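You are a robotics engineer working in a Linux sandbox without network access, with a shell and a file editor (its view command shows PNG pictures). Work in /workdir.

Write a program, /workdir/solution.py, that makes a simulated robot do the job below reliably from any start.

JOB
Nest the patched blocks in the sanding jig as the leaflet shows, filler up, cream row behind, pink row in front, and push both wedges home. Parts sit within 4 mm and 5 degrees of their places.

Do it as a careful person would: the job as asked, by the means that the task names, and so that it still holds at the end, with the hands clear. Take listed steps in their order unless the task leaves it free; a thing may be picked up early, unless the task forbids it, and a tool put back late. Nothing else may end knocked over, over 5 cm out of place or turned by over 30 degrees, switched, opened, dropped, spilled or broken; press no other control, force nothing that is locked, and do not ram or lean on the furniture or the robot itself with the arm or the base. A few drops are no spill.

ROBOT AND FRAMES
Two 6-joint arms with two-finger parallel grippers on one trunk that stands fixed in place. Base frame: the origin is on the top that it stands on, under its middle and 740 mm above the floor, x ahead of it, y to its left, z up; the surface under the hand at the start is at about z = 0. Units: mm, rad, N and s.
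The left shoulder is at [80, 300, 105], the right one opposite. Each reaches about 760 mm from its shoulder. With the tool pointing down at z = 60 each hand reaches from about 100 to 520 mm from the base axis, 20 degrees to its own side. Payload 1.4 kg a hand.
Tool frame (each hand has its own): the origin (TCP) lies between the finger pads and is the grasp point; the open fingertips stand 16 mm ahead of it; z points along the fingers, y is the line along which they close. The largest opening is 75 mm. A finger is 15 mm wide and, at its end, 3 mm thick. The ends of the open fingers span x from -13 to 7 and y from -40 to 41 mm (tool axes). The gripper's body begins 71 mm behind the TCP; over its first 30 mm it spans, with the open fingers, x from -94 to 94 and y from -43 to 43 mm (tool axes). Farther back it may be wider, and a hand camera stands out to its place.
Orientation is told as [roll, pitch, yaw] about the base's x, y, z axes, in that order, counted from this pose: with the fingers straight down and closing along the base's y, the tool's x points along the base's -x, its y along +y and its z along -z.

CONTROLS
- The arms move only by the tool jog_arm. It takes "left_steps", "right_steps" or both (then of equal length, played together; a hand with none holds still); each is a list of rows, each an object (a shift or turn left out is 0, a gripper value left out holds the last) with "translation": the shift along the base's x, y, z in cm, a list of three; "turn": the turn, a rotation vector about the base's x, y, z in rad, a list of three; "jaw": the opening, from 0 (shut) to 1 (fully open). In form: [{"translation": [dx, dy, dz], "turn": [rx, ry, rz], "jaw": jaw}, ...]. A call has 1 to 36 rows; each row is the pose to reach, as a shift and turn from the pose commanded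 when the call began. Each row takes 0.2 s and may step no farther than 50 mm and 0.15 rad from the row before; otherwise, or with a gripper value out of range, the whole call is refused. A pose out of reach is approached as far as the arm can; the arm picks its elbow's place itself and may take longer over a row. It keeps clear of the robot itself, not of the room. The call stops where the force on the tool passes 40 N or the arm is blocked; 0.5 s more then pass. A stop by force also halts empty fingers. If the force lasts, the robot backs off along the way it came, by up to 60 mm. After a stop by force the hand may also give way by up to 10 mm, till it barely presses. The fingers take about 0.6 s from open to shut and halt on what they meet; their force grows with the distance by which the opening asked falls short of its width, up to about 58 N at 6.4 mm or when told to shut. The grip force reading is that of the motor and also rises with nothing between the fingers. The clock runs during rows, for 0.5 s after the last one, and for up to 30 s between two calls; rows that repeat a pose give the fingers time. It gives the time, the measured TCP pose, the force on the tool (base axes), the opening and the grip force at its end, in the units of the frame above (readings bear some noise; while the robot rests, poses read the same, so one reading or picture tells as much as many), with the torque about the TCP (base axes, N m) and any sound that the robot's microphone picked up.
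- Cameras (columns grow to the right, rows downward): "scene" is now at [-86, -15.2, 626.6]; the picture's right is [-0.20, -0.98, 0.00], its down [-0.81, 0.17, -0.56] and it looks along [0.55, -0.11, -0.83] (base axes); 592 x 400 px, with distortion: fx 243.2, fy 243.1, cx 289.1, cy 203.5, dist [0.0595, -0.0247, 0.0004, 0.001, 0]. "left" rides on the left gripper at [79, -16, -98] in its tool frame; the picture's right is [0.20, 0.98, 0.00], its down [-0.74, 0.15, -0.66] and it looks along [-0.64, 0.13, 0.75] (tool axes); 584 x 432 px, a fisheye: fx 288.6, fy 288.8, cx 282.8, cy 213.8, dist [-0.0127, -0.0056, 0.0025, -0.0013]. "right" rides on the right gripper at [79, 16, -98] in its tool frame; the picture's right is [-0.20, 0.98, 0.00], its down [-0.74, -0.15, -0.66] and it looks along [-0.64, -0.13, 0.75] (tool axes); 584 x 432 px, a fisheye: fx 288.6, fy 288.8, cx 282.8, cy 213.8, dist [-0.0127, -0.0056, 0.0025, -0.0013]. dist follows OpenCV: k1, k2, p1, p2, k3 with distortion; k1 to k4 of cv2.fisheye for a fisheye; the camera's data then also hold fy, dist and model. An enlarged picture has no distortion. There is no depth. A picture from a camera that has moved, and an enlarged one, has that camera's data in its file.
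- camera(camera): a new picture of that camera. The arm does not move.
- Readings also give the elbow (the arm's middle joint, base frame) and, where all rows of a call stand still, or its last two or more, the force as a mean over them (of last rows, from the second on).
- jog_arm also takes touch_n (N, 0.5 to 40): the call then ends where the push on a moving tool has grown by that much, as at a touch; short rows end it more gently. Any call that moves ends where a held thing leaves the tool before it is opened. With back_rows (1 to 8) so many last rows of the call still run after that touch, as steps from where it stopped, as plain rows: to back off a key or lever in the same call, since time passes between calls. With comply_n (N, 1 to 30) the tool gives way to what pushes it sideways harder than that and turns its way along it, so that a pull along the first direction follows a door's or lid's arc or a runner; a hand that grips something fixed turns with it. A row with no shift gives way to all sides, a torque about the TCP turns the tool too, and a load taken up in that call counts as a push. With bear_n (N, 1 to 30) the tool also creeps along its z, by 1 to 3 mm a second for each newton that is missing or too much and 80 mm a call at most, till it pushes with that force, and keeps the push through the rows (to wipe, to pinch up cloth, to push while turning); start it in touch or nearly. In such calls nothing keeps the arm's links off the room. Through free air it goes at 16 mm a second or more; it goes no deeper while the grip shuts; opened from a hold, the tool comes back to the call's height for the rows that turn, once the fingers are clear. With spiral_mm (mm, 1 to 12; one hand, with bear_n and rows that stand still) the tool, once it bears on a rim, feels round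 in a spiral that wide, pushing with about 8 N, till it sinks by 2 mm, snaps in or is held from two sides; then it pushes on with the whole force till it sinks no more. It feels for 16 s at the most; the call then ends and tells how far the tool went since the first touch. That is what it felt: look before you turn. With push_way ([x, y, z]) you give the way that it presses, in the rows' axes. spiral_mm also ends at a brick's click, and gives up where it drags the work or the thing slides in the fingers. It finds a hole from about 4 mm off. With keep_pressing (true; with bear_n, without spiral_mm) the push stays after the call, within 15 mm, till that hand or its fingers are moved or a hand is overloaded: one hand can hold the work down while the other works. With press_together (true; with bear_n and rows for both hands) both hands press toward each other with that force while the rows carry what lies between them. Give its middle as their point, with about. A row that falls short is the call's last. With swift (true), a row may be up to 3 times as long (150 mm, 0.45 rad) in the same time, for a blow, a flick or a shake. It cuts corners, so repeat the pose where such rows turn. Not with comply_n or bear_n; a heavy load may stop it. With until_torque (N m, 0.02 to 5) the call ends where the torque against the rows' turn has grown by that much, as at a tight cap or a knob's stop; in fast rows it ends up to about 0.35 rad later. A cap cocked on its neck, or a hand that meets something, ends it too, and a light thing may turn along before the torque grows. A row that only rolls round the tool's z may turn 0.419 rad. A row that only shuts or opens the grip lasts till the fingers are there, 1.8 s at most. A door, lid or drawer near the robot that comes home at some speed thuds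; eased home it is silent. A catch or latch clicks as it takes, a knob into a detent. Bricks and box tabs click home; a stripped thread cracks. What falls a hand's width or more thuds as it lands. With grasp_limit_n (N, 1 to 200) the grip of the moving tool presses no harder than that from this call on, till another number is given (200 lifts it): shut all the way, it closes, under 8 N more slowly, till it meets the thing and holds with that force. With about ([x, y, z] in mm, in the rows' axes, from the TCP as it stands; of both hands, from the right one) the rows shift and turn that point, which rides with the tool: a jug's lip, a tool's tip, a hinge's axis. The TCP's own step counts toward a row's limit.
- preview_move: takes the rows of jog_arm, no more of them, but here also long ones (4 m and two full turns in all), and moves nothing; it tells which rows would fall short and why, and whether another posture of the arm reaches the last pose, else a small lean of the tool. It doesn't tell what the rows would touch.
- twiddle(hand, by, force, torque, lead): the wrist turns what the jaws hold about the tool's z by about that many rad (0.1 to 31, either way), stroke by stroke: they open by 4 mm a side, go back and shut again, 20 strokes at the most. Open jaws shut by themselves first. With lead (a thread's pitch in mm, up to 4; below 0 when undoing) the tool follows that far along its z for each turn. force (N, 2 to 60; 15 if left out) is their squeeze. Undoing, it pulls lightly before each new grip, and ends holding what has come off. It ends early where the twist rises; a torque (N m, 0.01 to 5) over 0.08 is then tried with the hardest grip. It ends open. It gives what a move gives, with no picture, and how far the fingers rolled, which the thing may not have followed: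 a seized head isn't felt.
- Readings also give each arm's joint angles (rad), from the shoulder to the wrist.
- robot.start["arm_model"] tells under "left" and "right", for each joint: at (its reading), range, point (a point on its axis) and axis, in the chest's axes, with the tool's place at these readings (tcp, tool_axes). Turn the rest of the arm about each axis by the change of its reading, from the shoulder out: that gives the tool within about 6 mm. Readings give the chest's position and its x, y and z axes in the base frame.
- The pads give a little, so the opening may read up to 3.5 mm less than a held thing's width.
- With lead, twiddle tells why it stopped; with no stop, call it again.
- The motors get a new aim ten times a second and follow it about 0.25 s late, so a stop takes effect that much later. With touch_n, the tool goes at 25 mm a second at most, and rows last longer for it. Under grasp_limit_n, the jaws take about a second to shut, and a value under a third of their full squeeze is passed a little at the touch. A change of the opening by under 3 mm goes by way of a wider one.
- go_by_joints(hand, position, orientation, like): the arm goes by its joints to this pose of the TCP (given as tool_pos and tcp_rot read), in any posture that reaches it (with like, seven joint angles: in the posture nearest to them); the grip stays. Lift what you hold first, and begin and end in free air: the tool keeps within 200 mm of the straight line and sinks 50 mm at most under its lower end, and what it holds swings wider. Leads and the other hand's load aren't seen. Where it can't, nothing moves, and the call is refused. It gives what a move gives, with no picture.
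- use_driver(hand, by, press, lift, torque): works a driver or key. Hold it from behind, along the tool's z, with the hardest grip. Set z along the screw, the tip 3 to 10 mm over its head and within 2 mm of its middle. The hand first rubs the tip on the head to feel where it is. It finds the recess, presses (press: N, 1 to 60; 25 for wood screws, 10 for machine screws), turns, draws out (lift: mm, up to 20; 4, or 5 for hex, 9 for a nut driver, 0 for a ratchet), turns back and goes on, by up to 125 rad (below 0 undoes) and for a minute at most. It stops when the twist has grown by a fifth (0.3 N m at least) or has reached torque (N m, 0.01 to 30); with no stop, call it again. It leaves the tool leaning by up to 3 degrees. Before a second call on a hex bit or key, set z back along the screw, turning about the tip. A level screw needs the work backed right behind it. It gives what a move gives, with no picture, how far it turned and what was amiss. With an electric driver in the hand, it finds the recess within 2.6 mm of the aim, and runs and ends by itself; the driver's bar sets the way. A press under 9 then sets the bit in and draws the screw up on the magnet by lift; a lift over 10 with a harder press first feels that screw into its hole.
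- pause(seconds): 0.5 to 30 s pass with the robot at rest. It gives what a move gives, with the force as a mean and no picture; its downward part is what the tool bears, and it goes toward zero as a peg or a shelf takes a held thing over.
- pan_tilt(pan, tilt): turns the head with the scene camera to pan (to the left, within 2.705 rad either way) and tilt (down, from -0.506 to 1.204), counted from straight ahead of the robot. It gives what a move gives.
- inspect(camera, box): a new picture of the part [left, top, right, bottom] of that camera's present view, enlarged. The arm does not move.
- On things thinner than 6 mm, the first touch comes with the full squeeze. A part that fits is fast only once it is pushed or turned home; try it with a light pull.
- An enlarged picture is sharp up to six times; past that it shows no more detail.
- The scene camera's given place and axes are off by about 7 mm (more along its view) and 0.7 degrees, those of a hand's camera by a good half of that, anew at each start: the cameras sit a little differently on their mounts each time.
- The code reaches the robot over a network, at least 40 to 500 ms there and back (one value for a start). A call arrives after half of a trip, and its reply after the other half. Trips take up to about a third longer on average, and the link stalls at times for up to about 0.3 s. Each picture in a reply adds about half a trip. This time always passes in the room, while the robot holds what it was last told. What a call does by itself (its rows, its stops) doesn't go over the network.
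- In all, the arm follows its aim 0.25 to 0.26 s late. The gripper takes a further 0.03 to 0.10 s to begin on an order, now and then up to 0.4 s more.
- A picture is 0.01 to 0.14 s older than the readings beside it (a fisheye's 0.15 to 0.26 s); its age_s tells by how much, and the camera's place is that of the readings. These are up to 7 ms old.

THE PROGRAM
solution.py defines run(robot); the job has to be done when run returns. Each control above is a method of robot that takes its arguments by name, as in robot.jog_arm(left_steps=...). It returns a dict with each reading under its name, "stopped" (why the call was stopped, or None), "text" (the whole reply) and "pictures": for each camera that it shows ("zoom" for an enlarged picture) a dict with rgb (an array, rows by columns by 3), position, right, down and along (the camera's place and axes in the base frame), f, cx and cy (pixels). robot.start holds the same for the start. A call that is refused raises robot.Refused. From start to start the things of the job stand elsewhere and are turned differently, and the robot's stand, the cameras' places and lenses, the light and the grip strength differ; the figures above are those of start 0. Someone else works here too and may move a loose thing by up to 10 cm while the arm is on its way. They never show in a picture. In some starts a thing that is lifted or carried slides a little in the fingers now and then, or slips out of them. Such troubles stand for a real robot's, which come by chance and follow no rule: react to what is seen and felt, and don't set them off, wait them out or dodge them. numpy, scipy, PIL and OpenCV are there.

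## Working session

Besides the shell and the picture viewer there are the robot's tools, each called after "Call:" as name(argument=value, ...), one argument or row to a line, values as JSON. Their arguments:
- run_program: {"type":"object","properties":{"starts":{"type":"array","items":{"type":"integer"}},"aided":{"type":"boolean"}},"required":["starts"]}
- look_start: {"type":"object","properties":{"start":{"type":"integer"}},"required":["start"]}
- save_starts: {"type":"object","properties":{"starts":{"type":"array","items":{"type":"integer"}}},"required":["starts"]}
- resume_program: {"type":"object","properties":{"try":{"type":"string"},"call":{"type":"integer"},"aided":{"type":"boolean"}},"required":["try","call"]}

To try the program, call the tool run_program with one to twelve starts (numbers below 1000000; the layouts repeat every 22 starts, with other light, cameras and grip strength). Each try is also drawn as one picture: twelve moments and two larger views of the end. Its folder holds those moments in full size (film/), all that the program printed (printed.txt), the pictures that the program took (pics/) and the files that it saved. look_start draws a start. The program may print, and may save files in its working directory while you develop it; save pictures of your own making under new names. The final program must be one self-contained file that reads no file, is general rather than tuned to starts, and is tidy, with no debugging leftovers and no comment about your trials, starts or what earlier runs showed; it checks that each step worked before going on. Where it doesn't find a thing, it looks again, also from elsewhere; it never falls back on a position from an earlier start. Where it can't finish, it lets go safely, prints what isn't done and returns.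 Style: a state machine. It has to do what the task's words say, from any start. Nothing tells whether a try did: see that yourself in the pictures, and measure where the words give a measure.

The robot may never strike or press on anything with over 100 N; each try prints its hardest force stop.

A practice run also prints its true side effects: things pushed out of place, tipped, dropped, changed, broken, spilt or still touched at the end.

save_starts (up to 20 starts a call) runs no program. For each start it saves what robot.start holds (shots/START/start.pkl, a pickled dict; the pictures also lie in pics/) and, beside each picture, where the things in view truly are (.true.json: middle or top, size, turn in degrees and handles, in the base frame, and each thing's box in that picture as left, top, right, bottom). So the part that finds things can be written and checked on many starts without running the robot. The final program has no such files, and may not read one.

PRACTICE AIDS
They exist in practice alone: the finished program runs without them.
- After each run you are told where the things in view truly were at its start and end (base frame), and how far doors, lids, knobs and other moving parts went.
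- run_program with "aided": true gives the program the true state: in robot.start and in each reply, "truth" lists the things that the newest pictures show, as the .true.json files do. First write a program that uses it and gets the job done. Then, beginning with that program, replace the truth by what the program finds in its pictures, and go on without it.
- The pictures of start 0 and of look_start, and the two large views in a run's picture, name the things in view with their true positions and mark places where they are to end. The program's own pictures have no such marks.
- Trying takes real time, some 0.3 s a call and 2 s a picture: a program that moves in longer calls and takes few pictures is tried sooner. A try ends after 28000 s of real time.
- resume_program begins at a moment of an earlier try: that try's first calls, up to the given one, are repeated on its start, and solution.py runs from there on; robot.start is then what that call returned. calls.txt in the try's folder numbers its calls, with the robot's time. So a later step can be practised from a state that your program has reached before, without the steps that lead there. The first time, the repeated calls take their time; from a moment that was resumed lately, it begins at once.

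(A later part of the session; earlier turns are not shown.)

```bash
cd /workdir && cat src/c_view.py src/d_find.py
```

```text
from b_model import *


# ---------------------------------------------------------------- pictures and edge fitting

class View:
    """One picture with its lens, the camera's believed pose and a mask of what is of no use."""

    def __init__(self, picture, pose=None):
        self.rgb = np.ascontiguousarray(picture["rgb"])
        self.focal = np.array([picture["f"], picture.get("fy", picture["f"])], float)
        self.centre = np.array([picture["cx"], picture["cy"]], float)
        self.model, self.dist = picture.get("model"), picture.get("dist")
        self.told = np.eye(4)
        axes = np.array([picture["right"], picture["down"], picture["along"]], float).T
        self.told[:3, :3] = Rotation.from_matrix(axes).as_matrix()
        self.told[:3, 3] = picture["position"]
        self.pose = self.told if pose is None else pose
        self.smooth = cv2.GaussianBlur(self.rgb.astype(np.float32), (0, 0), 0.6)
        self.masked = np.zeros(self.rgb.shape[:2], np.uint8)
        if self.model == "fisheye":
            rim = cv2.morphologyEx((self.rgb.max(2) < 12).astype(np.uint8), cv2.MORPH_OPEN, np.ones((15, 15)))
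            self.masked = cv2.dilate(rim, np.ones((13, 13)))
        self.masked[:2] = self.masked[-2:] = self.masked[:, :2] = self.masked[:, -2:] = 1

    def project(self, points):
        local = (points - self.pose[:3, 3]) @ self.pose[:3, :3]
        k = self.dist
        if self.model == "fisheye":
            r = np.hypot(local[..., 0], local[..., 1]) + 1e-9
            t = np.minimum(np.arctan2(r, local[..., 2]), 1.6)
            s = t * t
            flat = local[..., :2] * (t * (1 + s * (k[0] + s * (k[1] + s * (k[2] + s * k[3])))) / r)[..., None]
        else:
            flat = local[..., :2] / np.maximum(local[..., 2:], 1e-3)
            if self.model == "radial":
                x, y = flat[..., 0], flat[..., 1]
                s = np.minimum(x * x + y * y, 2.6)
                gain = 1 + s * (k[0] + s * (k[1] + s * k[4]))
                flat = np.stack([x * gain + 2 * k[2] * x * y + k[3] * (s + 2 * x * x),
                                 y * gain + 2 * k[3] * x * y + k[2] * (s + 2 * y * y)], -1)
        return np.clip(flat * self.focal + self.centre, -9999, 9999)

    def usable(self, pixels):
        rows, cols = self.masked.shape
        at = np.rint(pixels).astype(int)
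        return self.masked[np.clip(at[..., 1], 0, rows - 1), np.clip(at[..., 0], 0, cols - 1)] == 0

    def colours(self, pixels):
        """The picture's colours at an n x m array of pixels."""
        at = pixels.astype(np.float32)
        return cv2.remap(self.smooth, at[..., 0], at[..., 1], cv2.INTER_LINEAR, borderMode=cv2.BORDER_REPLICATE)

    def cover(self, things):
        """The pixels that the things take up."""
        cover = np.zeros_like(self.masked)
        shares = np.linspace(0, 1, 9)[:, None, None, None]
        for thing in things:
            for solid in thing.shape.solids:
                corners = apply(thing.pose, solid.reshape(-1, 3))
                points = (corners + shares * (corners[:, None] - corners)).reshape(-1, 3)
                points = points[(points - self.pose[:3, 3]) @ self.pose[:3, 2] > 10]
                if len(points):
                    cv2.fillConvexPoly(cover, cv2.convexHull(np.rint(self.project(points)).astype(np.int32)), 1)
        return cover

    def mask_out(self, things, margin=3):
        self.masked |= cv2.dilate(self.cover(things), np.ones((2 * margin + 1,) * 2))

    def without(self, things):
        """The same view with the things masked out."""
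        view = copy(self)
        view.masked = self.masked.copy()
        view.mask_out(things)
        return view

    def shows(self, points, things):
        """Which points are in the picture and not behind one of the things."""
        eye, seen = self.pose[:3, 3], self.usable(self.project(points))
        for thing in things:
            rays, to = points[seen] - eye, thing.pose[:3, 3] - eye
            share = np.clip(rays @ to / (rays * rays).sum(1), 0, 1)
            near = np.flatnonzero(seen)[np.linalg.norm(to - rays * share[:, None], axis=1) < thing.shape.radius]
            if len(near):
                back = inverse(thing.pose)
                seen[near] = ~thing.shape.hides(apply(back, eye), apply(back, points[near]))
        return seen

    def edges(self, things, others=(), outline_only=False):
        """The edge samples of the things that show: points, tangents, weights, whose they are."""
        columns = []
        for k, thing in enumerate(things):
            shape = thing.shape
            sight = apply(inverse(thing.pose), self.pose[:3, 3]) - shape.points
            facing = np.einsum("nij,nj->ni", shape.sides, sight) / np.linalg.norm(sight, axis=1)[:, None]
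            most, least = facing.max(1), facing.min(1)
            keep = (most > 0.12) & (shape.weights > 0) & ((least < 0) | (least > (2 if outline_only else 0.08)))
            columns.append((apply(thing.pose, shape.points[keep]), shape.tangents[keep] @ thing.pose[:3, :3].T,
                            shape.weights[keep], np.full(keep.sum(), k)))
        columns = [np.concatenate(column) for column in zip(*columns)]
        seen = self.shows(columns[0], list(things) + [other for other in others if other not in things])
        return [column[seen] for column in columns]

    def trace(self, points, tangents):
        """Where edge samples lie in the picture, their normals there, and how much each counts."""
        pixels = self.project(points)
        along = self.project(points + 0.2 * tangents) - pixels
        length = np.linalg.norm(along, axis=1) + 1e-9
        return pixels, along[:, ::-1] * [-1, 1] / length[:, None], np.minimum(1, length / 0.15) * self.usable(pixels)

    def contrast(self, pixels, normals, reach, step=0.5):
        """Colour contrast across each edge sample, at offsets of up to reach pixels."""
        offsets = np.arange(-reach - 2 * step, reach + 2.01 * step, step)
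        across = pixels[:, None] + normals[:, None] * offsets[:, None]
        along = normals[:, None, ::-1] * [-1, 1]
        profile = sum(self.colours(across + k * along) for k in (-1.2, 0, 1.2)) / 3
        change = profile[:, 2:] - profile[:, :-2]
        grey = change.mean(2, keepdims=True)
        return offsets[1:-1], np.sqrt(3 * grey[..., 0] ** 2 + 4 * ((change - grey) ** 2).sum(2))

    def find_edges(self, pixels, normals, reach):
        """Offset and strength of the best edge near each sample."""
        offsets, strength = self.contrast(pixels, normals, reach)
        inner = strength[:, 1:-1]
        peak = (inner >= strength[:, :-2]) & (inner > strength[:, 2:])
        merit = peak * np.sqrt(inner) * np.exp(-0.9 * (offsets[1:-1] / reach) ** 2)
        rows, k = np.arange(len(pixels)), merit.argmax(1) + 1
        a, b, c = strength[rows, k - 1], strength[rows, k], strength[rows, k + 1]
        found = offsets[k] + 0.5 * np.clip(0.5 * (a - c) / np.minimum(a - 2 * b + c, -1e-6), -1, 1)
        return found, b * peak.any(1)

    def slopes(self, points, pixels, normals, about):
        """How each sample moves along its normal per step of its body about the given point."""
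        grad = np.stack([((self.project(points + 0.05 * axis) - pixels) * normals).sum(1) / 0.05
                         for axis in np.eye(3)], 1)
        return np.hstack([grad, np.cross(points - about, grad)])

    def support(self, things, others=(), outline_only=False):
        """For each thing, the weight of its edges that the picture bears out and of all that show."""
        points, tangents, weights, whose = self.edges(things, others, outline_only)
        if not len(points):
            return np.zeros((2, len(things)))
        pixels, normals, counts = self.trace(points, tangents)
        found, strength = self.find_edges(pixels, normals, 2.5)
        borne = (np.abs(found) < 1.2) & (strength > 5)
        return np.array([np.bincount(whose, weights * counts * share, len(things)) for share in (borne, 1)])


def agreement(views, things, others=(), outline_only=False):
    """The share of the things' visible edges that the views bear out, and their weight."""
    borne, shown = sum(view.support(things, others, outline_only) for view in views).sum(1)
    return borne / max(shown, 1e-6), shown


EDGE_NOISE = 1.2


def edge_equations(view, points, tangents, weights, about, reach):
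    """Slopes, offsets and weights of the edge samples as they are found in the view."""
    if not len(points):
        return np.zeros((0, 6)), np.zeros(0), np.zeros(0)
    pixels, normals, counts = view.trace(points, tangents)
    found, strength = view.find_edges(pixels, normals, reach)
    return view.slopes(points, pixels, normals, about), found, weights * counts * np.clip((strength - 3) / 12, 0, 1)


def refine(pose, prior, covariance, equations, reaches):
    """Robust fit of a pose to edges. equations(pose, reach, afresh) searches them in each round."""
    stiffness = np.linalg.inv(covariance)
    for k, reach in enumerate(reaches):
        rows = equations(pose, reach, k in (0, len(reaches) - 2))
        slopes, found, weights = (np.concatenate(column) for column in zip(*rows))
        off, step = step_between(prior, pose), np.zeros(6)
        for softness in (0.6, 0.3, 0.2):
            trust = weights / (1 + ((found - slopes @ step) / (softness * reach)) ** 2) ** 2 / EDGE_NOISE ** 2
            normal = slopes.T @ (slopes * trust[:, None]) + stiffness
            step = np.linalg.solve(normal, slopes.T @ (trust * found) - stiffness @ off)
        pose = nudged(pose, step)
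    return pose, np.linalg.inv(normal)


def fit_thing(views, thing, others, covariance, reaches=(5, 3, 2, 2), prior=None):
    """Move the thing to where the views show it. Returns the covariance of its pose."""
    samples = {}

    def equations(pose, reach, afresh):
        thing.pose = pose
        for view in views if afresh else ():
            points, tangents, weights, _ = view.edges([thing], others)
            samples[view] = apply(inverse(pose), points), tangents @ pose[:3, :3], weights
        return [edge_equations(view, apply(pose, points), tangents @ pose[:3, :3].T, weights, pose[:3, 3], reach)
                for view, (points, tangents, weights) in samples.items()]

    thing.pose, left = refine(thing.pose, thing.pose if prior is None else prior, covariance, equations, reaches)
    return left


def fit_camera(views, things, others, covariance, reaches=(5, 3, 2, 2), prior=None, outline_only=False):
    """Move the camera that took all the views to where they fit the things (one list for each view)."""
    samples = {}

    def equations(pose, reach, afresh):
        for view, own in zip(views, things):
            view.pose = pose
            if afresh:
                samples[view] = view.edges(own, others, outline_only)[:3]
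        rows = [edge_equations(view, *samples[view], pose[:3, 3], reach) for view in views]
        return [(-slopes, found, weights) for slopes, found, weights in rows]

    start = views[0].pose
    pose, left = refine(start, start if prior is None else prior, covariance, equations, reaches)
    for view in views:
        view.pose = pose
    return left


def best_steps(view, things, others, about, steps, count=1, blur=1.5, outline_only=False):
    """Of many trial steps of the things about a point, those that lay most edges on contrast."""
    points, tangents, weights, _ = view.edges(things, others, outline_only)
    if len(points) < 5:
        return np.zeros((1, 6))
    some = slice(None, None, 1 + len(points) // 400)
    pixels, normals, counts = view.trace(points[some], tangents[some])
    moves = view.slopes(points[some], pixels, normals, about).astype(np.float32) @ steps.T.astype(np.float32)
    reach = min(70, int(np.abs(moves).max()) + 2)
    offsets, strength = view.contrast(pixels, normals, reach, step=1.0)
    strength = np.sqrt(np.clip(strength - 4, 0, 50)).astype(np.float32)
    strength *= view.usable(pixels[:, None] + normals[:, None] * offsets[:, None])
    strength = cv2.GaussianBlur(strength, (int(blur * 3) * 2 + 1, 1), blur)
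    at = np.clip(np.rint(moves - offsets[0]).astype(np.int32), 0, len(offsets) - 1)
    scores = (weights[some] * counts) @ np.take_along_axis(strength, at, 1)
    chosen = []
    while len(chosen) < count and scores.max() >= 0:
        chosen.append(scores.argmax())
        scores[np.abs(moves - moves[:, chosen[-1:]]).mean(0) < 2 * blur] = -1
    return steps[chosen]
from c_view import *


# ---------------------------------------------------------------- finding things

# Tones are log(red / green), log(green / blue) and log(green), each less that of the table.
TONES = {BLOCK: ((-0.17, -0.12, 0.15), (0.2, 0.13, 1.5)), BAR: ((0.17, 0.07, -0.8), (0.45, 0.35, 0.1)),
         WEDGE: ((0.55, -0.5, -3.0), (4.0, 1.0, 0.2)), JIG: ((0.08, 0.16, -0.2), (0.32, 0.5, 0.7))}
TONE_SLACK = np.array([0.08, 0.08, 0.25])
LYING = spread(3, 0.001, 0.001, 4)
NEAR_BY = draws(spread(4, 0.001, 0.001, 3), 3000)
AROUND = lattice(np.arange(-42, 43, 3), np.arange(-42, 43, 3), [0], [0], [0], np.arange(-5, 6, 5) * DEG)


def tones_of(rgb):
    red, green, blue = np.moveaxis(np.log(rgb + 4.0), -1, 0)
    return np.stack([red - green, green - blue, green], -1)


def likeness(tones, shape):
    low, high = TONES[shape]
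    return np.clip(1 - np.maximum(low - tones, tones - high) / TONE_SLACK, 0, 1).prod(-1)


class Area:
    """A level rectangle, given by a frame and its bounds in that frame."""

    def __init__(self, frame, x, y):
        self.frame, self.x, self.y = frame, x, y

    def grid(self, pitch, z):
        x, y = np.meshgrid(np.arange(*self.x, pitch), np.arange(*self.y, pitch))
        return apply(self.frame, np.stack([x, y, np.full(x.shape, z)], -1))


def note_table_tone(view, area, things):
    """Gives the view the tone of the bare table in it."""
    pixels = view.project(area.grid(8, 0)).reshape(-1, 2)
    pixels = np.rint(pixels[view.usable(pixels)]).astype(int)
    bare = pixels[view.cover(things)[pixels[:, 1], pixels[:, 0]] == 0]
    samples = view.smooth[bare[:, 1], bare[:, 0]] if len(bare) > 20 else view.smooth.reshape(-1, 3)
    view.table = np.median(tones_of(samples), axis=0)


def top_face(shape, pitch):
    """Samples of the shape's top: along its outline, their directions, and inside it."""
    on_top = (shape.points[:, 2] > shape.height - 0.1) & (shape.weights == 1)
    some = slice(None, None, 1 + on_top.sum() // 70)
    tangents = shape.tangents[on_top][some]
    inside = lattice(np.arange(shape.low[0], shape.high[0], pitch), np.arange(shape.low[1], shape.high[1], pitch),
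                     [shape.height])
    inside = inside[shape.gap(inside - [0, 0, 3]) < -2.5]
    for pose, radius, _ in shape.ovals:
        inside = inside[np.linalg.norm(inside - pose[:3, 3], axis=1) > radius + 1.5]
    inside = inside[np.random.default_rng(0).permutation(len(inside))[:30]]
    return shape.points[on_top][some], np.arctan2(tangents[:, 1], tangents[:, 0]), inside


def plan_of(views, shape, ground):
    """The views laid on a plane: how much each spot is an edge in 18 directions, and of the shape's tone."""
    total = np.zeros(ground.shape[:2] + (4,), np.float32)
    for view in views:
        pixels = view.project(ground)
        valid = cv2.erode(view.usable(pixels).astype(np.uint8), np.ones((3, 3))).astype(np.float32)
        tones = (tones_of(view.colours(pixels)) - view.table).astype(np.float32)
        gx, gy = (cv2.Sobel(tones, -1, *order, scale=1 / 8) * np.float32([2.5, 2.5, 1]) for order in ((1, 0), (0, 1)))
        norm = (gx * gx + gy * gy).sum(2) + 0.04 ** 2
        layers = (gy * gy - gx * gx).sum(2) / norm, -2 * (gx * gy).sum(2) / norm, likeness(tones, shape), valid
        total += np.dstack(layers) * valid[..., None]
    unseen = total[..., 3] == 0
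    cosine, sine, tone = np.moveaxis(total[..., :3] / np.maximum(total[..., 3:], 1), -1, 0)
    edges = [np.clip((cosine * np.cos(a) + sine * np.sin(a) - 0.4) / 0.5, 0, 1) for a in np.arange(18) * 20 * DEG]
    return ([np.where(unseen, 0.3, cv2.GaussianBlur(edge, (0, 0), 0.7)).astype(np.float32) for edge in edges],
            np.where(unseen, 0.3, tone).astype(np.float32))


def candidates(views, shape, area, floor, count, pitch=2.0):
    """The likeliest poses of the shape, lying on the given floor within the area."""
    ground = area.grid(pitch, floor + shape.height)
    edges, tone = plan_of(views, shape, ground)
    outline, directions, inside = top_face(shape, 3)
    rows, cols = tone.shape
    pad = int(shape.radius / pitch) + 2
    edges, tone = [np.pad(edge, pad) for edge in edges], np.pad(tone, pad)

    def mean_over(maps, points, yaw):
        total = np.zeros((rows, cols), np.float32)
        for layer, (x, y) in zip(maps, np.rint(apply(turn(z=yaw), points)[:, :2] / pitch).astype(int) + pad):
            total += layer[y:y + rows, x:x + cols]
        return total / len(points)

    best, best_yaw = np.zeros((2, rows, cols), np.float32)
    for yaw in np.arange(0, np.pi if shape is BAR else 2 * np.pi, 1.8 * pitch / shape.radius):
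        bins = np.rint((directions + yaw) / (10 * DEG)).astype(int) % 18
        score = mean_over([edges[k] for k in bins], outline, yaw) * mean_over([tone] * len(inside), inside, yaw)
        best_yaw[score > best] = yaw
        np.maximum(best, score, out=best)
    poses = []
    while len(poses) < count and best.max() > 0.12:
        row, col = np.unravel_index(best.argmax(), best.shape)
        poses.append(planar(*ground[row, col, :2], best_yaw[row, col] + yaw_of(area.frame), floor))
        taken = (120, 8) if shape is BAR else (14, 14)
        cv2.ellipse(best, (int(col), int(row)), [int(radius / pitch) for radius in taken],
                    float(best_yaw[row, col] / DEG), 0, 360, 0, -1)
    return poses


def patches(views, shape, area, count, pitch=4.0):
    """The spots in the area where a small patch has the shape's tone."""
    ground = area.grid(pitch, 20)
    tone = np.zeros(ground.shape[:2], np.float32)
    for view in views:
        pixels = view.project(ground)
        alike = likeness(tones_of(view.colours(pixels)) - view.table, shape)
        np.maximum(tone, alike ** 4 * view.usable(pixels), out=tone)
    tone, spots = cv2.GaussianBlur(tone, (0, 0), 10 / pitch) - 1.5 * cv2.GaussianBlur(tone, (0, 0), 35 / pitch), []
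    while len(spots) < count and tone.max() > 0.2:
        spots.append(ground[np.unravel_index(tone.argmax(), tone.shape)][:2])
        trace("patch", spots[-1], float(tone.max()))  #dev
        tone[np.linalg.norm(ground[..., :2] - spots[-1], axis=-1) < 50] = 0
    return spots


def merit(share, shown):
    """How well a thing explains the edges in some views, for choosing between unlike shapes."""
    return shown * (share - 0.65)


def guesses(views, shapes, pose, count):
    """The shapes, lying anyhow about the pose, where they roughly fit the view that shows most there."""
    view = max(views, key=lambda view: view.usable(view.project(AROUND[:, :3] + pose[:3, 3])).sum())
    things = [Thing(None, shape, pose @ turn(z=yaw * 15 * DEG)) for shape in shapes for yaw in range(24)]
    for thing in things:
        thing.pose = nudged(thing.pose, best_steps(view, [thing], [], pose[:3, 3], AROUND)[0])
    return sorted(things, key=lambda thing: -merit(*agreement([view], [thing])))[:count]


def tones_at(views, points, others):
    """The tones at those of the points that the views show."""
    tones = [tones_of(view.colours(view.project(points)[None])[0])[view.shows(points, others)] - view.table
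             for view in views]
    return np.concatenate(tones)


def refit(views, thing, others, covariance=LYING, trials=NEAR_BY, count=2, blur=1):
    """The thing as the views show it near its pose, the share of its edges borne out and the weight of all."""
    def starts():
        yield thing.pose
        for view in views:
            for step in best_steps(view, [thing], others, thing.pose[:3, 3], trials, count, blur):
                yield nudged(thing.pose, step)

    fits = []
    for pose in starts():
        trial = thing.at(pose)
        fit_thing(views, trial, others, covariance, (5, 3, 2, 2) if blur < 2 or not fits else (9, 7, 5, 3, 2, 2))
        fits.append((trial, *agreement(views, [trial], others)))
        if fits[-1][1] > 0.9:
            break
    return max(fits, key=lambda fit: fit[1] + 0.04 * (fit is fits[0]))


def find_camera(view, things, others, prior, covariance, enough=0.85):
    """Searches, coarse to fine, where the view was taken. Returns its agreement, pose and that pose's covariance."""
    def moved(scale, trials, count, blur):
        steps = best_steps(view, things, others, view.pose[:3, 3], draws(scale * covariance, trials), count, blur)
        return [nudged(view.pose, -step) for step in steps]

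    view.pose, fits = prior, []
    for view.pose in moved(2, 6000, 6, 4):
        for scale, blur in ((0.3, 3), (0.05, 2)):
            view.pose = moved(scale, 2000, 1, blur)[0]
        left = fit_camera([view], [things], others, 2 * covariance, (8, 5, 3, 2, 2), prior)
        fits.append((*agreement([view], things, others), view.pose, left))
        if fits[-1][0] > enough:
            break
    return max(fits, key=lambda fit: fit[0])


def in_sight(views, thing):
    """The views that have a fair part of the thing in them."""
    points = apply(thing.pose, thing.shape.rim[::5])
    return [view for view in views if view.usable(view.project(points)).mean() > 0.15]
```

```bash
cd /workdir && cat src/e_arm.py; cat build.py devhead.py
```

```text
from d_find import *


# ---------------------------------------------------------------- the arms

class Trouble(Exception):
    """A step did not come out as planned."""


ROW_MM, ROW_RAD, ROW_BEND, ROWS = 45.0, 0.13, 0.3, 36     # a row's most shift, turn and bend of the elbow
FREE_LAG = np.array([3, 3, 5, DEG, DEG, DEG])   # a free hand rests nearer than this to its commanded pose

# What makes the true tool pose differ from the read one, as means and spreads: joint offsets,
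# give under the hand's weight, the base against the scene, the tool against the wrist.
ERROR_MEAN = np.r_[np.zeros(6), -0.004, -0.001, -0.009, -0.02, np.zeros(12)]
ERROR_SPREAD = np.r_[0.01, 0.01, 0.008, 0.02, 0.035, 0.03, 0.002, 0.003, 0.004, 0.004,
                     9, 9, 2, 0.3 * DEG, DEG, DEG, 1, 1, 2, 0.3 * DEG, 0.3 * DEG, DEG]
FIRST_DOUBT = np.diag(ERROR_SPREAD ** 2)
PLAY = spread(0.9, 0.6, 0.2, 0.2)

# How a part slides between the pads, about them and in the tool's axes: a little, and at the most.
PADS = np.array([0, 0, TIP - 4])
SLIDE = {shape: np.diag(np.square([mm, 0.5, mm, 0.7 * DEG, 1.2 * mm * DEG, 0.7 * DEG]))
         for shape, mm in ((BLOCK, 5), (WEDGE, 5), (BAR, 1.5))}
SLIDES = lattice(np.arange(-16, 17, 2), [0], np.arange(-16, 17, 2), [0], np.arange(-24, 25, 2) * DEG, [0])


def error_slopes(side, reading):
    """How each of those errors nudges the tool."""
    q = joints_for(side, reading)
    frames = arm_frames(side, np.where(np.isnan(q), [0, 1.2, CRANK, 0.5, np.pi / 2, 0], q))
    point, axes = reading[:3, 3], reading[:3, :3]
    hinges = [frame[:3, k] * sign for frame, k, sign in zip(frames, (2, 1, 1, 1, 0, 2), (-side, 1, 1, 1, side, side))]
    joints = np.array([np.r_[np.cross(hinge, point - frame[:3, 3]), hinge] for hinge, frame in zip(hinges, frames)]).T
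    load = (lever(axes @ [-25, 0, -95]) @ joints)[2, 1:5] / [300, 300, 100, 100]
    return np.hstack([joints, joints[:, 1:5] * load, lever(point - arm_base(side)), np.kron(np.eye(2), axes)])


class Rig:
    """The robot's calls; every reply brings both arms up to date."""

    def __init__(self, robot):
        self.robot = robot
        self.arms = [Arm(self, name, robot.start) for name in SIDES]

    def call(self, control, **arguments):
        try:
            reply = getattr(self.robot, control)(**arguments)
        except self.robot.Refused as refusal:
            raise Trouble(f"{control} was refused: {refusal}") from refusal
        if "left_tool_pos" in reply:
            for arm in self.arms:
                arm.note(reply)
        return reply

    def view(self, camera, box=None):
        if box is None:
            return View(self.call("camera", camera=camera)["pictures"][camera])
        return View(self.call("inspect", camera=camera, box=[int(edge) for edge in box])["pictures"]["zoom"])

    def other(self, arm):
        return self.arms[arm is self.arms[0]]

    def bodies(self):
        return [thing for arm in self.arms for thing in arm.body()]


class Arm:
    """One arm. Its poses are true ones, as far as its camera has shown how its readings err."""

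    def __init__(self, rig, name, start):
        self.rig, self.name, self.side = rig, name, SIDES[name]
        self.note(start)
        self.aim = self.reading
        self.mount = None
        self.errors, self.doubt = ERROR_MEAN, FIRST_DOUBT
        self.local_error = np.zeros(6)
        self.held = None    # the part between the fingers, posed in the tool's frame
        self.gripped = None     # that pose as the grip was planned
        self.askew = False  # whether the camera has failed to show that part
        self.barred = []    # tool poses at which the robot would not go on
        self.shunned = []   # tool poses at which a step failed

    def note(self, reply):
        self.reading = shift(*reply[self.name + "_tool_pos"])
        self.reading[:3, :3] = Rotation.from_euler("xyz", reply[self.name + "_tcp_rot"]).as_matrix() @ DOWN[:3, :3]
        self.opening = reply[self.name + "_opening"]

    def error_at(self, reading):
        return error_slopes(self.side, reading) @ self.errors + self.local_error

    @property
    def tool(self):
        return nudged(self.reading, self.error_at(self.reading))

    @property
    def load(self):
        """The held part, where it is now."""
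        return self.held.at(self.tool @ self.held.pose)

    def lead(self, most):
        """How far the command is ahead of the soft arm, cut to so many mm."""
        return at_most(self.aim[:3, 3] - self.reading[:3, 3], most)

    def reading_for(self, tool):
        reading = tool
        for _ in range(3):
            reading = nudged(tool, -self.error_at(reading))
        return reading

    def on_stand(self, tools):
        """One or many tool poses in the frame of the robot's stand, which differs a little from the scene's."""
        base = shift(*arm_base(self.side))
        return base @ inverse(nudged(base, self.errors[10:16])) @ tools @ inverse(nudged(np.eye(4), self.errors[16:]))

    def joints(self, tools):
        return joints_for(self.side, self.on_stand(tools))

    def room(self, tools):
        q = self.joints(np.asarray(tools))
        return np.minimum(room_in(q), room_in(q - self.errors[:6]))

    def body(self):
        return hand_of(self.tool, self.opening) + links_of(self.side, joints_for(self.side, self.reading))

    # ------------------------------------------------------------ moving

    def rows_along(self, start, path, pace):
        """Readings one row apart along the path, setting off and arriving gently."""
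        poses = [start] + [self.reading_for(tool) for tool in path]
        steps = [step_between(a, b) for a, b in zip(poses, poses[1:])]
        bends = np.abs(np.diff(np.nan_to_num(joints_for(self.side, poses)[:, 2], nan=CRANK)))
        lengths = [max(np.linalg.norm(step[:3]) / ROW_MM, np.linalg.norm(step[3:]) / ROW_RAD, bend / ROW_BEND) / pace
                   + 1e-6 for step, bend in zip(steps, bends)]
        marks = np.r_[0, np.cumsum(lengths)]
        count = int(marks[-1] + 1.5) + (2 if marks[-1] > 1 else 0)
        speeds = np.minimum(1, np.minimum(np.arange(count) + 1, np.arange(count, 0, -1) - 0.3) / 2.5)
        rows = []
        for mark in np.cumsum(speeds) / speeds.sum() * marks[-1]:
            k = min(np.searchsorted(marks, mark) - 1, len(steps) - 1)
            rows.append(nudged(poses[k], steps[k] * (mark - marks[k]) / lengths[k]))
        return rows

    def send(self, rows, opening=None, **options):
        """Plays rows of readings. Returns why the arm was stopped, if it was."""
        while rows:
            now, rows = rows[:ROWS], rows[ROWS:]
            steps = [step_between(self.aim, row) for row in now]
            jaw = {} if opening is None else {"jaw": float(np.clip(opening / WIDEST, 0, 1))}
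            steps = [{"translation": (step[:3] / 10).tolist(), "turn": step[3:].tolist(), **jaw} for step in steps]
            reply = self.rig.call("jog_arm", **{self.name + "_steps": steps}, **options)
            trace("send", self.name, len(now), opening, options, reply["stopped"] and reply["stopped"][:60], step_between(now[-1], self.reading) * U, reply[self.name + "_wrist_force"], self.opening)  #dev
            if "out of reach" in reply["text"]:
                self.aim = self.reading
                self.barred.append(self.tool)
                raise Trouble(f"the {self.name} arm doesn't reach")
            if reply["stopped"]:
                self.aim = self.aim_after(reply["stopped"], [self.aim] + now)
                return reply["stopped"]
            self.aim = now[-1]
        return None

    def aim_after(self, stop, rows):
        """The commanded pose after a stop: the reading, put on the line of the row if that is told and near."""
        told = re.search(r"row (\d+).*row's line", stop)
        if not told:
            return self.reading
        start, end = rows[int(told[1]) - 1], rows[int(told[1])]
        way, ahead = (end - start)[:3, 3], (end - self.reading)[:3, 3]
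        aside = ahead - way * (ahead @ way) / (way @ way + 1e-9)
        return shift(*aside) @ self.reading if way @ way > 1e-4 and np.linalg.norm(aside) < 4.5 else self.reading

    def move(self, legs, opening=None, pace=1.0, **options):
        """Moves along legs, each a list of tool poses. Returns why the arm was stopped, if it was."""
        rows = [self.aim]
        for leg in legs:
            rows += self.rows_along(rows[-1], leg, pace)
        return self.send(rows[1:] + rows[-1:], opening, **options)

    def go(self, legs, opening=None, pace=1.0, **options):
        """A move that should meet nothing."""
        stopped = self.move(legs, opening, pace, **options)
        if stopped:
            raise Trouble(f"the {self.name} arm was stopped: {stopped}")
        lag = step_between(self.aim, self.reading)
        if "touch_n" not in options:
            self.aim = nudged(self.aim, lag - np.clip(lag, -FREE_LAG, FREE_LAG))
        if np.linalg.norm(lag[:3]) > 14:
            raise Trouble(f"the {self.name} arm is held back")

    def set_jaw(self, opening, **options):
        return self.send([self.aim] * 3, opening, **options)

    def relax(self, opening):
        """Opens the fingers, and takes back a sideways lead that would make the freed hand jump."""
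        return self.send([shift(*(self.lead(2) - self.lead(30))[:2]) @ self.aim] * 3, opening)

    # ------------------------------------------------------------ the hand's camera

    def find_mount(self):
        """Finds how the camera really sits from where it shows the fingers. Ends with them open."""
        views, fingers = [], []
        for opening in (30, WIDEST):
            self.set_jaw(opening)
            views.append(self.rig.view(self.name))
            fingers.append(fingers_of(np.eye(4), self.opening))
        views[0].pose = told = inverse(self.reading) @ views[-1].told
        trials = np.pad(lattice(*[np.arange(-12, 12.1, 1.5)] * 3), ((0, 0), (0, 3)))
        fits = []
        for step in best_steps(views[0], fingers[0], [], np.zeros(3), trials, 3, outline_only=True):
            views[0].pose = nudged(told, -step)
            fit_camera(views, fingers, [], spread(4, 4, 0.3, 0.3), prior=told, outline_only=True)
            shares = [agreement([view], own, outline_only=True)[0] for view, own in zip(views, fingers)]
            fits.append((np.mean(shares), views[0].pose))
        share, self.mount = max(fits, key=lambda fit: fit[0])
        trace("mount", self.name, share, step_between(told, self.mount) * U)  #dev
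        return share > 0.5

    def snap(self, things):
        """A picture from the hand's camera, without the hand and what it holds, whose pose is brought up to date."""
        view = self.rig.view(self.name)
        view.pose = self.mount
        view.mask_out(hand_of(np.eye(4), self.opening)[:3], 4)
        if self.held:
            self.fit_held(view, [thing.at(inverse(self.tool) @ thing.pose) for thing in things])
            view.mask_out([self.held], 4)
        view.pose = self.tool @ self.mount
        return view

    def fit_held(self, view, others):
        """Refits the held part, starting from a pose that is square between the pads."""
        slid = step_between(self.gripped, self.held.pose) * [1, 0, 1, 0, 1, 0]
        square = self.held.at(nudged(self.gripped, slid))
        to_part = lever(square.pose[:3, 3] - PADS)
        covariance = to_part @ SLIDE[square.shape.upright] @ to_part.T
        fitted, share, _ = refit([view], square, others, covariance, SLIDES @ to_part.T, 10, 2)
        fitted, share, _ = refit([view], fitted, others, covariance, SLIDES @ to_part.T / 2.5, 5)
        trace("held", share, step_between(self.held.pose, fitted.pose) * U, step_between(self.gripped, fitted.pose) * U)  #dev
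        self.askew = share < 0.6
        if self.askew:
            raise Trouble(f"the {self.name} hand's camera doesn't show the part in the fingers")
        self.held.pose = fitted.pose

    def locate(self, view, things, others):
        """Poses the hand's view among the things, and learns from it. Returns whether they fit.

        Where they don't, it doubts all that it has learnt and searches more widely.
        """
        slopes = error_slopes(self.side, self.reading)
        tool = nudged(self.reading, slopes @ self.errors)
        prior = tool @ self.mount
        to_camera = lever(prior[:3, 3] - tool[:3, 3])

        def fit(doubt):
            expected = slopes @ doubt @ slopes.T + PLAY
            return *find_camera(view, things, others, prior, to_camera @ expected @ to_camera.T), doubt, expected

        best = fit(self.doubt)
        if best[0] < 0.7 and best[1] > 120:
            wide = fit(FIRST_DOUBT)
            best = wide if wide[0] > max(0.8, best[0] + 0.2) else best
        share, shown, view.pose, left, doubt, expected = best
        found = step_between(tool, view.pose @ inverse(self.mount))
        trace("locate", self.name, share, shown, found * U, "exp", np.sqrt(np.diag(expected))[:3], "left", np.sqrt(np.diag(left)) * U)  #dev
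        if share < 0.5 or shown < 25:
            view.pose = self.tool @ self.mount
            return False
        to_tool = np.linalg.inv(to_camera)
        gain = doubt @ slopes.T @ np.linalg.inv(expected) * (share > 0.75)
        self.errors = self.errors + gain @ found
        self.doubt = doubt - gain @ (expected - to_tool @ left @ to_tool.T / 2) @ gain.T
        self.local_error = found - slopes @ gain @ found
        return True
"""python3 build.py dev|final [last module] -> solution.py"""
import sys,glob,re,os
def build(mode,extra=None):
    files=sorted(f for f in glob.glob('/workdir/src/[a-y]_*.py'))+([f'/workdir/src/{extra}.py'] if extra else [])
    out=[]
    for f in files:
        t=open(f).read();t=re.sub(r'^from [a-z]_\w+ import \*\n+','',t,flags=re.M)
        if mode=='final': t=re.sub(r'^.*#dev\n','',t,flags=re.M)
        out.append(t.strip('\n'))
    text='\n\n\n'.join(out)+'\n'
    if mode=='final': return (open('/workdir/src/head.txt').read() if os.path.exists('/workdir/src/head.txt') else '')+text
    return open('/workdir/devhead.py').read()+text+'\n_main = run\ndef run(robot): _dev_run(robot, _main)\n'
if __name__=='__main__':
    t=build(*sys.argv[1:]);compile(t,'solution.py','exec');open('/workdir/solution.py','w').write(t);print(len(t.splitlines()),'lines')
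import pickle as _pickle, time as _time, traceback as _tb
import numpy as np
U = np.array([1, 1, 1, 57.3, 57.3, 57.3])
np.set_printoptions(precision=2, suppress=True, linewidth=220)
_TRACE, _LOG = [], []
def xyw(p): return np.array([p[0, 3], p[1, 3], np.degrees(np.arctan2(p[1, 0], p[0, 0]))])
def trace(*a):
    _TRACE.append(f"[{len(_LOG) - 1}] " + " ".join(f"{x:.2f}" if isinstance(x, float) else str(x) for x in a))
    if _ECHO: _ECHO[0](_TRACE[-1])
_ECHO, _CAP = [], [6000]
def _strip(r):
    d = {k: v for k, v in r.items() if k != "pictures"}
    d["pictures"] = {c: {k: v for k, v in p.items() if k != "rgb"} for c, p in r.get("pictures", {}).items()}
    return d
class _Logged:
    def __init__(s, robot):
        s._r, s.start, s.Refused = robot, robot.start, robot.Refused
        _LOG.append(("start", {}, _strip(robot.start), _time.time(), _time.process_time()))
    def __getattr__(s, name):
        def call(**k):
            if _time.time() - _LOG[0][3] > _CAP[0]: raise RuntimeError("real time cap")
            try: r = getattr(s._r, name)(**k)
            except s.Refused as e:
                _LOG.append((name, k, {"refused": str(e), "pictures": {}}, _time.time(), _time.process_time())); raise
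            _LOG.append((name, k, _strip(r), _time.time(), _time.process_time()))
            return r
        return call
def _dev_run(robot, main):
    try: main(_Logged(robot))
    except Exception: trace(_tb.format_exc()); print(_tb.format_exc()[-600:])
    finally:
        _pickle.dump(_LOG, open("log.pkl", "wb")); open("trace.txt", "w").write("\n".join(_TRACE) + "\n")
        print("calls", len(_LOG), "real", round(_time.time() - _LOG[0][3]), "cpu", round(_time.process_time() - _LOG[0][4]))
```

```bash
cd /workdir && cat src/f_scene.py
```

```text
from e_arm import *


# ---------------------------------------------------------------- what lies where

PINKISH, FILLER_SHADE = 0.035, 0.22     # in tones: a pink top is redder than this, and filler darker than its top
HELD_BAR = np.diag(np.square([3, 0.6, 2, 0.3 * DEG, 2 * DEG, 0.25 * DEG]))     # the doubt in its pose, in its own axes

# How near its place a part has to be (mm, rad): as it is laid in, once the rows are pushed together, and in the end.
LAID, READY, HOME = (6.5, 8 * DEG), (3.3, 4 * DEG), (3.9, 4.8 * DEG)


class Scene:
    """The jig, the leaflet and the parts, as last seen."""

    def __init__(self, rig):
        self.rig = rig
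        self.jig = self.leaflet = None
        self.parts, self.misfits = [], []   # misfits lie near their places, but not near enough
        self.changed = False                # whether a part has gone from where it lay since the last survey
        self.lost = []                      # such parts and dropped ones, where they last were
        self.camera_error, self.whole = np.eye(4), None     # how the head's camera really sits; its last full view
        self.cells = self.unseen = None     # spots on the bench, and how much each is worth a look

    def things(self, but=None):
        return [thing for thing in [self.jig, self.leaflet] + self.parts if thing and thing is not but]

    def obstacles(self, but=None):
        wall = [Thing("wall", WALL, self.jig.pose)] if self.jig else []
        return self.things(but) + wall + [TABLE]

    def bench(self):
        return Area(self.jig.pose, (-520, 230), (-600, 600))

    def board(self):
        return Area(self.jig.pose, (-260, 80), (-260, 260))

    def missing(self, shape):
        kinds = [kind for kind in COUNTS if SHAPES[kind] is shape]
        return sum(COUNTS[kind] for kind in kinds) - sum(part.shape.upright is shape for part in self.parts)

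    # ------------------------------------------------------------ the head's camera

    def head_view(self, box=None):
        view = self.rig.view("scene", box)
        view.pose = view.told @ self.camera_error
        view.mask_out(self.rig.bodies(), 1)
        return view

    def close_up(self, pose, solid):
        """An enlarged picture that holds the solid at that pose."""
        pixels = self.whole.project(apply(pose, solid.reshape(-1, 3)))
        size = np.array(self.whole.rgb.shape[1::-1])
        half = size * np.clip((np.ptp(pixels, axis=0) / size).max() * 1.06, 1 / 6, 1) / 2
        middle = np.clip((pixels.min(0) + pixels.max(0)) / 2, half, size - half)
        return self.head_view([*(middle - half), *(middle + half)])

    def tiles(self, whole):
        """Enlarged pictures that cover the bench."""
        pixels = whole.project(self.bench().grid(20, 20)).reshape(-1, 2)
        pixels = pixels[whole.usable(pixels)]
        size = np.array(whole.rgb.shape[1::-1]) / 2.8
        low, high = pixels.min(0), pixels.max(0)
        counts = np.ceil((high - low - 6) / (size - 6)).astype(int)
        corners = lattice(*[np.linspace(a, max(a, b - s), n) for a, b, s, n in zip(low, high, size, counts)])
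        views = []
        for corner in corners:
            inside = ((pixels >= corner) & (pixels <= corner + size)).all(1)
            if inside.sum() > 15:
                views.append(self.head_view([*corner, *np.minimum(corner + size, whole.rgb.shape[1::-1])]))
                pixels = pixels[~inside]
        return views

    def find_jig(self, whole):
        """Finds the jig, and from its known size how the head's camera really sits."""
        note_table_tone(whole, Area(np.eye(4), (0, 550), (-450, 450)), [])
        for pose in candidates([whole], JIG, Area(np.eye(4), (50, 800), (-650, 650)), 0, 3, pitch=4.0):
            jig = Thing("jig", JIG, pose)
            fit_thing([whole], jig, [], spread(5, 0.001, 0.001, 2), (3, 2, 2))
            view = self.close_up(jig.pose, JIG.corners)
            share, _, view.pose, _ = find_camera(view, [jig], [], view.told, spread(7, 8, 0.7, 0.7), enough=0.97)
            trace("jig", xyw(jig.pose), share, step_between(view.told, view.pose) * U)  #dev
            if share > 0.8:
                self.jig, self.camera_error = jig, inverse(view.told) @ view.pose
                whole.pose = whole.told @ self.camera_error
                return True
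        return False

    def find_leaflet(self, whole):
        fits = []
        for y in (-140, -70, 0, 70, 140):
            leaflet = Thing("leaflet", LEAFLET, self.jig.pose @ shift(130, y))
            trials = lattice(np.arange(-60, 61, 5), np.arange(-50, 51, 5), [0], [0], [0], np.arange(-14, 15) * DEG)
            trials[:, :2] = trials[:, :2] @ self.jig.pose[:2, :2].T
            leaflet.pose = nudged(leaflet.pose, best_steps(whole, [leaflet], [], leaflet.pose[:3, 3], trials, blur=1)[0])
            fit_thing([whole], leaflet, [], spread(10, 0.001, 0.001, 3), (5, 4, 3, 2, 2))
            fits.append((agreement([whole], [leaflet])[0], leaflet))
        share, leaflet = max(fits, key=lambda fit: fit[0])
        trace("leaflet", xyw(inverse(self.jig.pose) @ leaflet.pose), [round(f[0], 2) for f in fits])  #dev
        if share > 0.5:
            self.leaflet = leaflet

    # ------------------------------------------------------------ the parts

    def name(self, views, part):
        """Gives the part its kind by the tone of its top, if that shows and suits its shape."""
        tones, filler = (tones_at(views, apply(part.pose, points), self.things(but=part))
                         for points in (top_face(part.shape, 3)[2], apply(FILLER, lattice([-2, 2], [-1, 1], [0]))))
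        if len(tones) < 6 or likeness(tones, part.shape).mean() < 0.4:
            return
        if part.shape is BLOCK: trace("filler", len(filler) and float(np.median(tones[:, 2]) - np.median(filler[:, 2])))  #dev
        if part.shape is BLOCK and len(filler) and np.median(tones[:, 2]) - np.median(filler[:, 2]) < FILLER_SHADE:
            return
        part.redness = np.median(tones[:, 0])
        part.kind = {BAR: "bar", WEDGE: "wedge", BLOCK: "pink" if part.redness > PINKISH else "cream"}[part.shape]

    def sort_blocks(self):
        """With all blocks in sight and falling into two halves by tone, the redder half is pink."""
        blocks = sorted((part for part in self.parts if part.shape is BLOCK), key=lambda part: part.redness)
        steps = np.diff([block.redness for block in blocks])
        if len(blocks) == COUNTS["cream"] + COUNTS["pink"] and steps.argmax() == COUNTS["cream"] - 1:
            for k, block in enumerate(blocks):
                block.kind = "cream" if k < COUNTS["cream"] else "pink"
            trace("redness", np.array([block.redness for block in blocks]))  #dev

    def overlaps(self, part):
        return clearance(np.vstack([part.skin(), apply(part.pose, part.shape.inside)]), self.things(but=part), 1) < -4

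    def floor_at(self, pose):
        return BOARD if self.jig.gap(np.r_[pose[:2, 3], 1]) < 0 else 0.0

    def fit_lying(self, views, part):
        """Fits a part that lies flat. Returns the share of its edges borne out and the weight of all."""
        others = self.things(but=part)
        part.pose = refit(views, part, others)[0].pose
        if part.shape is BAR:
            slid = [part.at(part.pose @ shift(x)) for x in np.arange(-120, 121, 4)]
            part.pose = max(slid, key=lambda bar: np.prod(agreement(views, [bar], others))).pose
            fit_thing(views, part, others, LYING)
        return agreement(views, [part], others)

    def find_parts(self, views, area, floor=0.0):
        """Looks in the views for the parts that are missing."""
        for shape in (BAR, WEDGE, BLOCK):
            if not self.missing(shape):
                continue
            found, poses = [], candidates(views, shape, area, floor, 18 if shape is BLOCK else 6)
            for pose in poses + [self.jig.pose @ place.pose for place in PLACES if SHAPES[place.kind] is shape]:
                part = Thing(None, shape, pose)
                own = in_sight(views, part)
                if own and self.floor_at(pose) == floor and not self.overlaps(part):
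                    found.append((*self.fit_lying(own, part), part, own))
            for share, shown, part, own in sorted(found, key=lambda fit: -fit[0] ** 4 * fit[1]):
                if share > 0.8 and shown > 30 and self.missing(shape) and not self.overlaps(part):
                    self.name(own, part)
                    if part.kind:
                        self.parts.append(part)
                if share > 0.6 and (part.kind or not self.overlaps(part)): trace("part", part.kind, xyw(self.on_jig(part)), floor, share, shown)  #dev
        self.sort_blocks()

    def find_fallen(self, views, lost):
        """Looks round where a part was lost whether it has come to lie on another face."""
        shape, blanked = lost.shape.upright, [view.without(self.parts) for view in views]
        for spot in patches(blanked, shape, Area(shift(*lost.pose[:2, 3]), (-170, 170), (-170, 170)), 3):
            near = guesses(blanked, [shape, *OVERTURNED[shape]], shift(*spot, self.floor_at(shift(*spot))), 14)
            fits = [refit(own, part, self.things()) for part in near if (own := in_sight(views, part))]
            fits = [(merit(share, shown), part) for part, share, shown in fits
                    if share > 0.8 and shown > 30 and not self.overlaps(part)]
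            for m, part in fits: trace("fallen", [shape, *OVERTURNED[shape]].index(part.shape), step_between(np.eye(4), self.on_jig(part)) * U, m)  #dev
            if fits:
                part = max(fits, key=lambda fit: fit[0])[1]
                if part.shape.is_upright:
                    self.name(in_sight(views, part), part)
                else:
                    part.kind = lost.kind
                if part.kind:
                    self.parts.append(part)
                    return

    def find_lost(self, views):
        for lost in self.lost[:-4:-1]:
            if self.missing(lost.shape.upright) and lost.shape is not BAR:
                self.find_fallen(views, lost)
        self.lost = [lost for lost in self.lost if self.missing(lost.shape.upright)]

    def track(self, views, part):
        """Refits a known part. Returns whether the views show it there, or None if they show too little."""
        own = in_sight(views, part)
        if not own:
            return None
        trial, share, shown = refit(own, part, self.things(but=part))
        trace("track", part.kind, xyw(self.on_jig(trial)), xyw(trial.pose) - xyw(part.pose), share, shown)  #dev
        if shown < 30:
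            return None
        found = bool(share > 0.6 and self.jig.gap(apply(trial.pose, trial.shape.rim) + [0, 0, 2]).min() > -1.8)
        if found:
            part.pose = trial.pose
        return found

    def confirm(self, views, part):
        """Refits a part, afresh from its place if it has one, and forgets it if the views deny it."""
        found = self.track(views, part)
        for place in PLACES:
            if found is False and self.sits(part, place):
                twin = part.at(self.jig.pose @ place.pose)
                self.parts.remove(part)
                found = self.track(views, twin)
                self.parts.append(part)
                part.pose = twin.pose
        if found is False:
            self.forget(part)

    def forget(self, part):
        self.parts.remove(part)
        self.lost.append(part)
        self.changed = True

    def lose(self, arm):
        """Notes where the held part has left the hand."""
        self.lost.append(arm.load)
        arm.held = None

    def put_down(self, part):
        self.parts.append(part)
        self.misfits = [other for other in self.misfits if other is not part]

    def survey(self):
        """Brings everything up to date with the head's camera. Returns whether the jig is in sight."""
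        whole = self.whole = self.head_view()
        if not self.jig and not self.find_jig(whole):
            return False
        if not self.leaflet:
            self.find_leaflet(whole)
        views = self.tiles(whole)
        for view in views:
            note_table_tone(view, self.bench(), self.things())
        for part in list(self.parts):
            self.confirm(views, part)
        self.changed = False
        self.find_parts(views, self.bench())
        self.find_parts(views, self.board(), BOARD)
        self.find_lost(views)
        self.cells = self.bench().grid(25, 15).reshape(-1, 3)
        seen = np.any([view.usable(view.project(self.cells)) for view in views], axis=0)
        self.unseen = np.where(seen, 0.03, 1.0) * (np.abs(apply(inverse(self.jig.pose), self.cells)[:, 1]) < 540)
        for lost in self.lost:
            self.unseen += np.linalg.norm((self.cells - lost.pose[:3, 3])[:, :2], axis=1) < 100
        return True

    def overlooks(self, poses):
        """Whether the head's camera sees all round each of the poses while the arms are parked."""
        points = swept(poses, lattice([-60, 0, 60], [-60, 0, 60], [20]))
        return self.whole.usable(self.whole.project(points)).reshape(len(poses), -1).all(1)

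    def inspect(self):
        """Refits the parts in the jig in enlarged pictures, and notes those that sit too loosely."""
        views = [self.close_up(self.jig.pose, prism(box(-165, 25, y - 105, y + 105), 0, FENCE)) for y in (-95, 95)]
        for part in [part for part in self.parts if not self.is_loose(part)]:
            self.confirm(views, part)
        self.misfits, within = [], HOME if any(map(self.occupant, WEDGES)) else READY
        self.misfits = [part for place in PLACES
                        if not place.push and (part := self.occupant(place)) and not self.sits(part, place, within)]

    def look(self, arm, sure=True, moved=None):
        """Takes a picture with the hand's camera, finds the hand from it, and checks the parts near by.

        A part that may have moved serves to find the hand only if the other things don't.
        """
        view = arm.snap(self.things())
        robot = self.rig.other(arm).body() + arm.body()[4:6]
        marks = [self.jig] + [part for part in self.parts if part is not moved]
        located = arm.locate(view, marks, self.things() + robot) or bool(moved) and arm.locate(
            view, marks + [moved], self.things() + robot)
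        if sure and not located:
            raise Trouble(f"the {arm.name} hand's camera doesn't show what was expected")
        view.mask_out(robot)
        for part in [part for part in self.parts if located and part is not moved]:
            if apart(part.pose, arm.tool)[0] < 90 + part.shape.radius:
                if not self.is_loose(part):
                    self.track([view], part)
                else:
                    share, shown = agreement([view], [part], self.things())
                    self.changed |= bool(share < 0.4 and shown > 50)
        if sure and arm.held and arm.held.shape is BAR:
            self.look_at_ends(arm)
        return view

    def look_at_ends(self, arm):
        """Refits a held bar with the head's camera, which tells far better how it lies lengthwise."""
        bar = arm.load
        views = [self.close_up(bar.pose, prism(box(x - 50, x + 50, -30, 30), 0, 20)) for x in (-140, 140)]
        axes = np.kron(np.eye(2), bar.pose[:3, :3])
        covariance = axes @ HELD_BAR @ axes.T
        fitted, share, shown = refit(views, bar, self.things(), covariance, draws(4 * covariance, 8000), 4)
        trace("ends", share, shown, step_between(self.on_jig(bar), self.on_jig(fitted)) * U)  #dev
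        if share > 0.7 and shown > 20:
            arm.held.pose = inverse(arm.tool) @ fitted.pose
        elif shown > 60:
            raise Trouble("the head's camera doesn't show the bar in the fingers")

    def look_for_parts(self, arm):
        view = self.look(arm, sure=False)
        ahead = view.pose[:3, 3] + 200 * view.pose[:3, 2]
        area = Area(shift(*ahead[:2]), (-240, 240), (-240, 240))
        note_table_tone(view, area, self.things())
        for floor in (0.0, BOARD):
            self.find_parts([view], area, floor)
        self.find_lost([view])

    # ------------------------------------------------------------ parts and places

    def on_jig(self, part):
        return inverse(self.jig.pose) @ part.pose

    def is_loose(self, part):
        return bool(part.pose[2, 3] < BOARD / 2)

    def miss(self, part, pose):
        """The step from a pose in the jig's frame to the part, in that frame."""
        turns = (0, np.pi) if part.shape is BAR else (0,)
        steps = [step_between(pose @ turn(z=angle), self.on_jig(part)) for angle in turns]
        return min(steps, key=lambda step: np.linalg.norm(step[3:]))

    def sits(self, part, place, within=LAID):
        if part.kind != place.kind or not part.shape.is_upright or part in self.misfits:
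            return False
        off, turned = np.linalg.norm(self.miss(part, place.pose).reshape(2, 3), axis=1)
        return off < within[0] and turned < within[1] and off + turned * part.shape.radius < 10

    def occupant(self, place):
        return next((part for part in self.parts if self.sits(part, place)), None)

    def is_home(self, place):
        return any(self.sits(part, place, HOME) for part in self.parts)

    def spare(self):
        """The parts that are in no place."""
        return [part for part in self.parts if not any(self.sits(part, place) for place in PLACES)]

    def is_lined_up(self, part, place):
        """Whether the part lies on the board where a push takes it to the place."""
        if not place.push or part.kind != place.kind or not part.shape.is_upright or self.is_loose(part):
            return False
        miss, way = self.miss(part, place.pose), np.r_[place.push, 0]
        along = miss[:3] @ way
        before, across, turned = {BAR: (20, 5, 5 * DEG), WEDGE: (85, 14, 12 * DEG)}[part.shape]
        return -before < along < 6 and np.linalg.norm(miss[:3] - along * way) < across and abs(miss[5]) < turned
```

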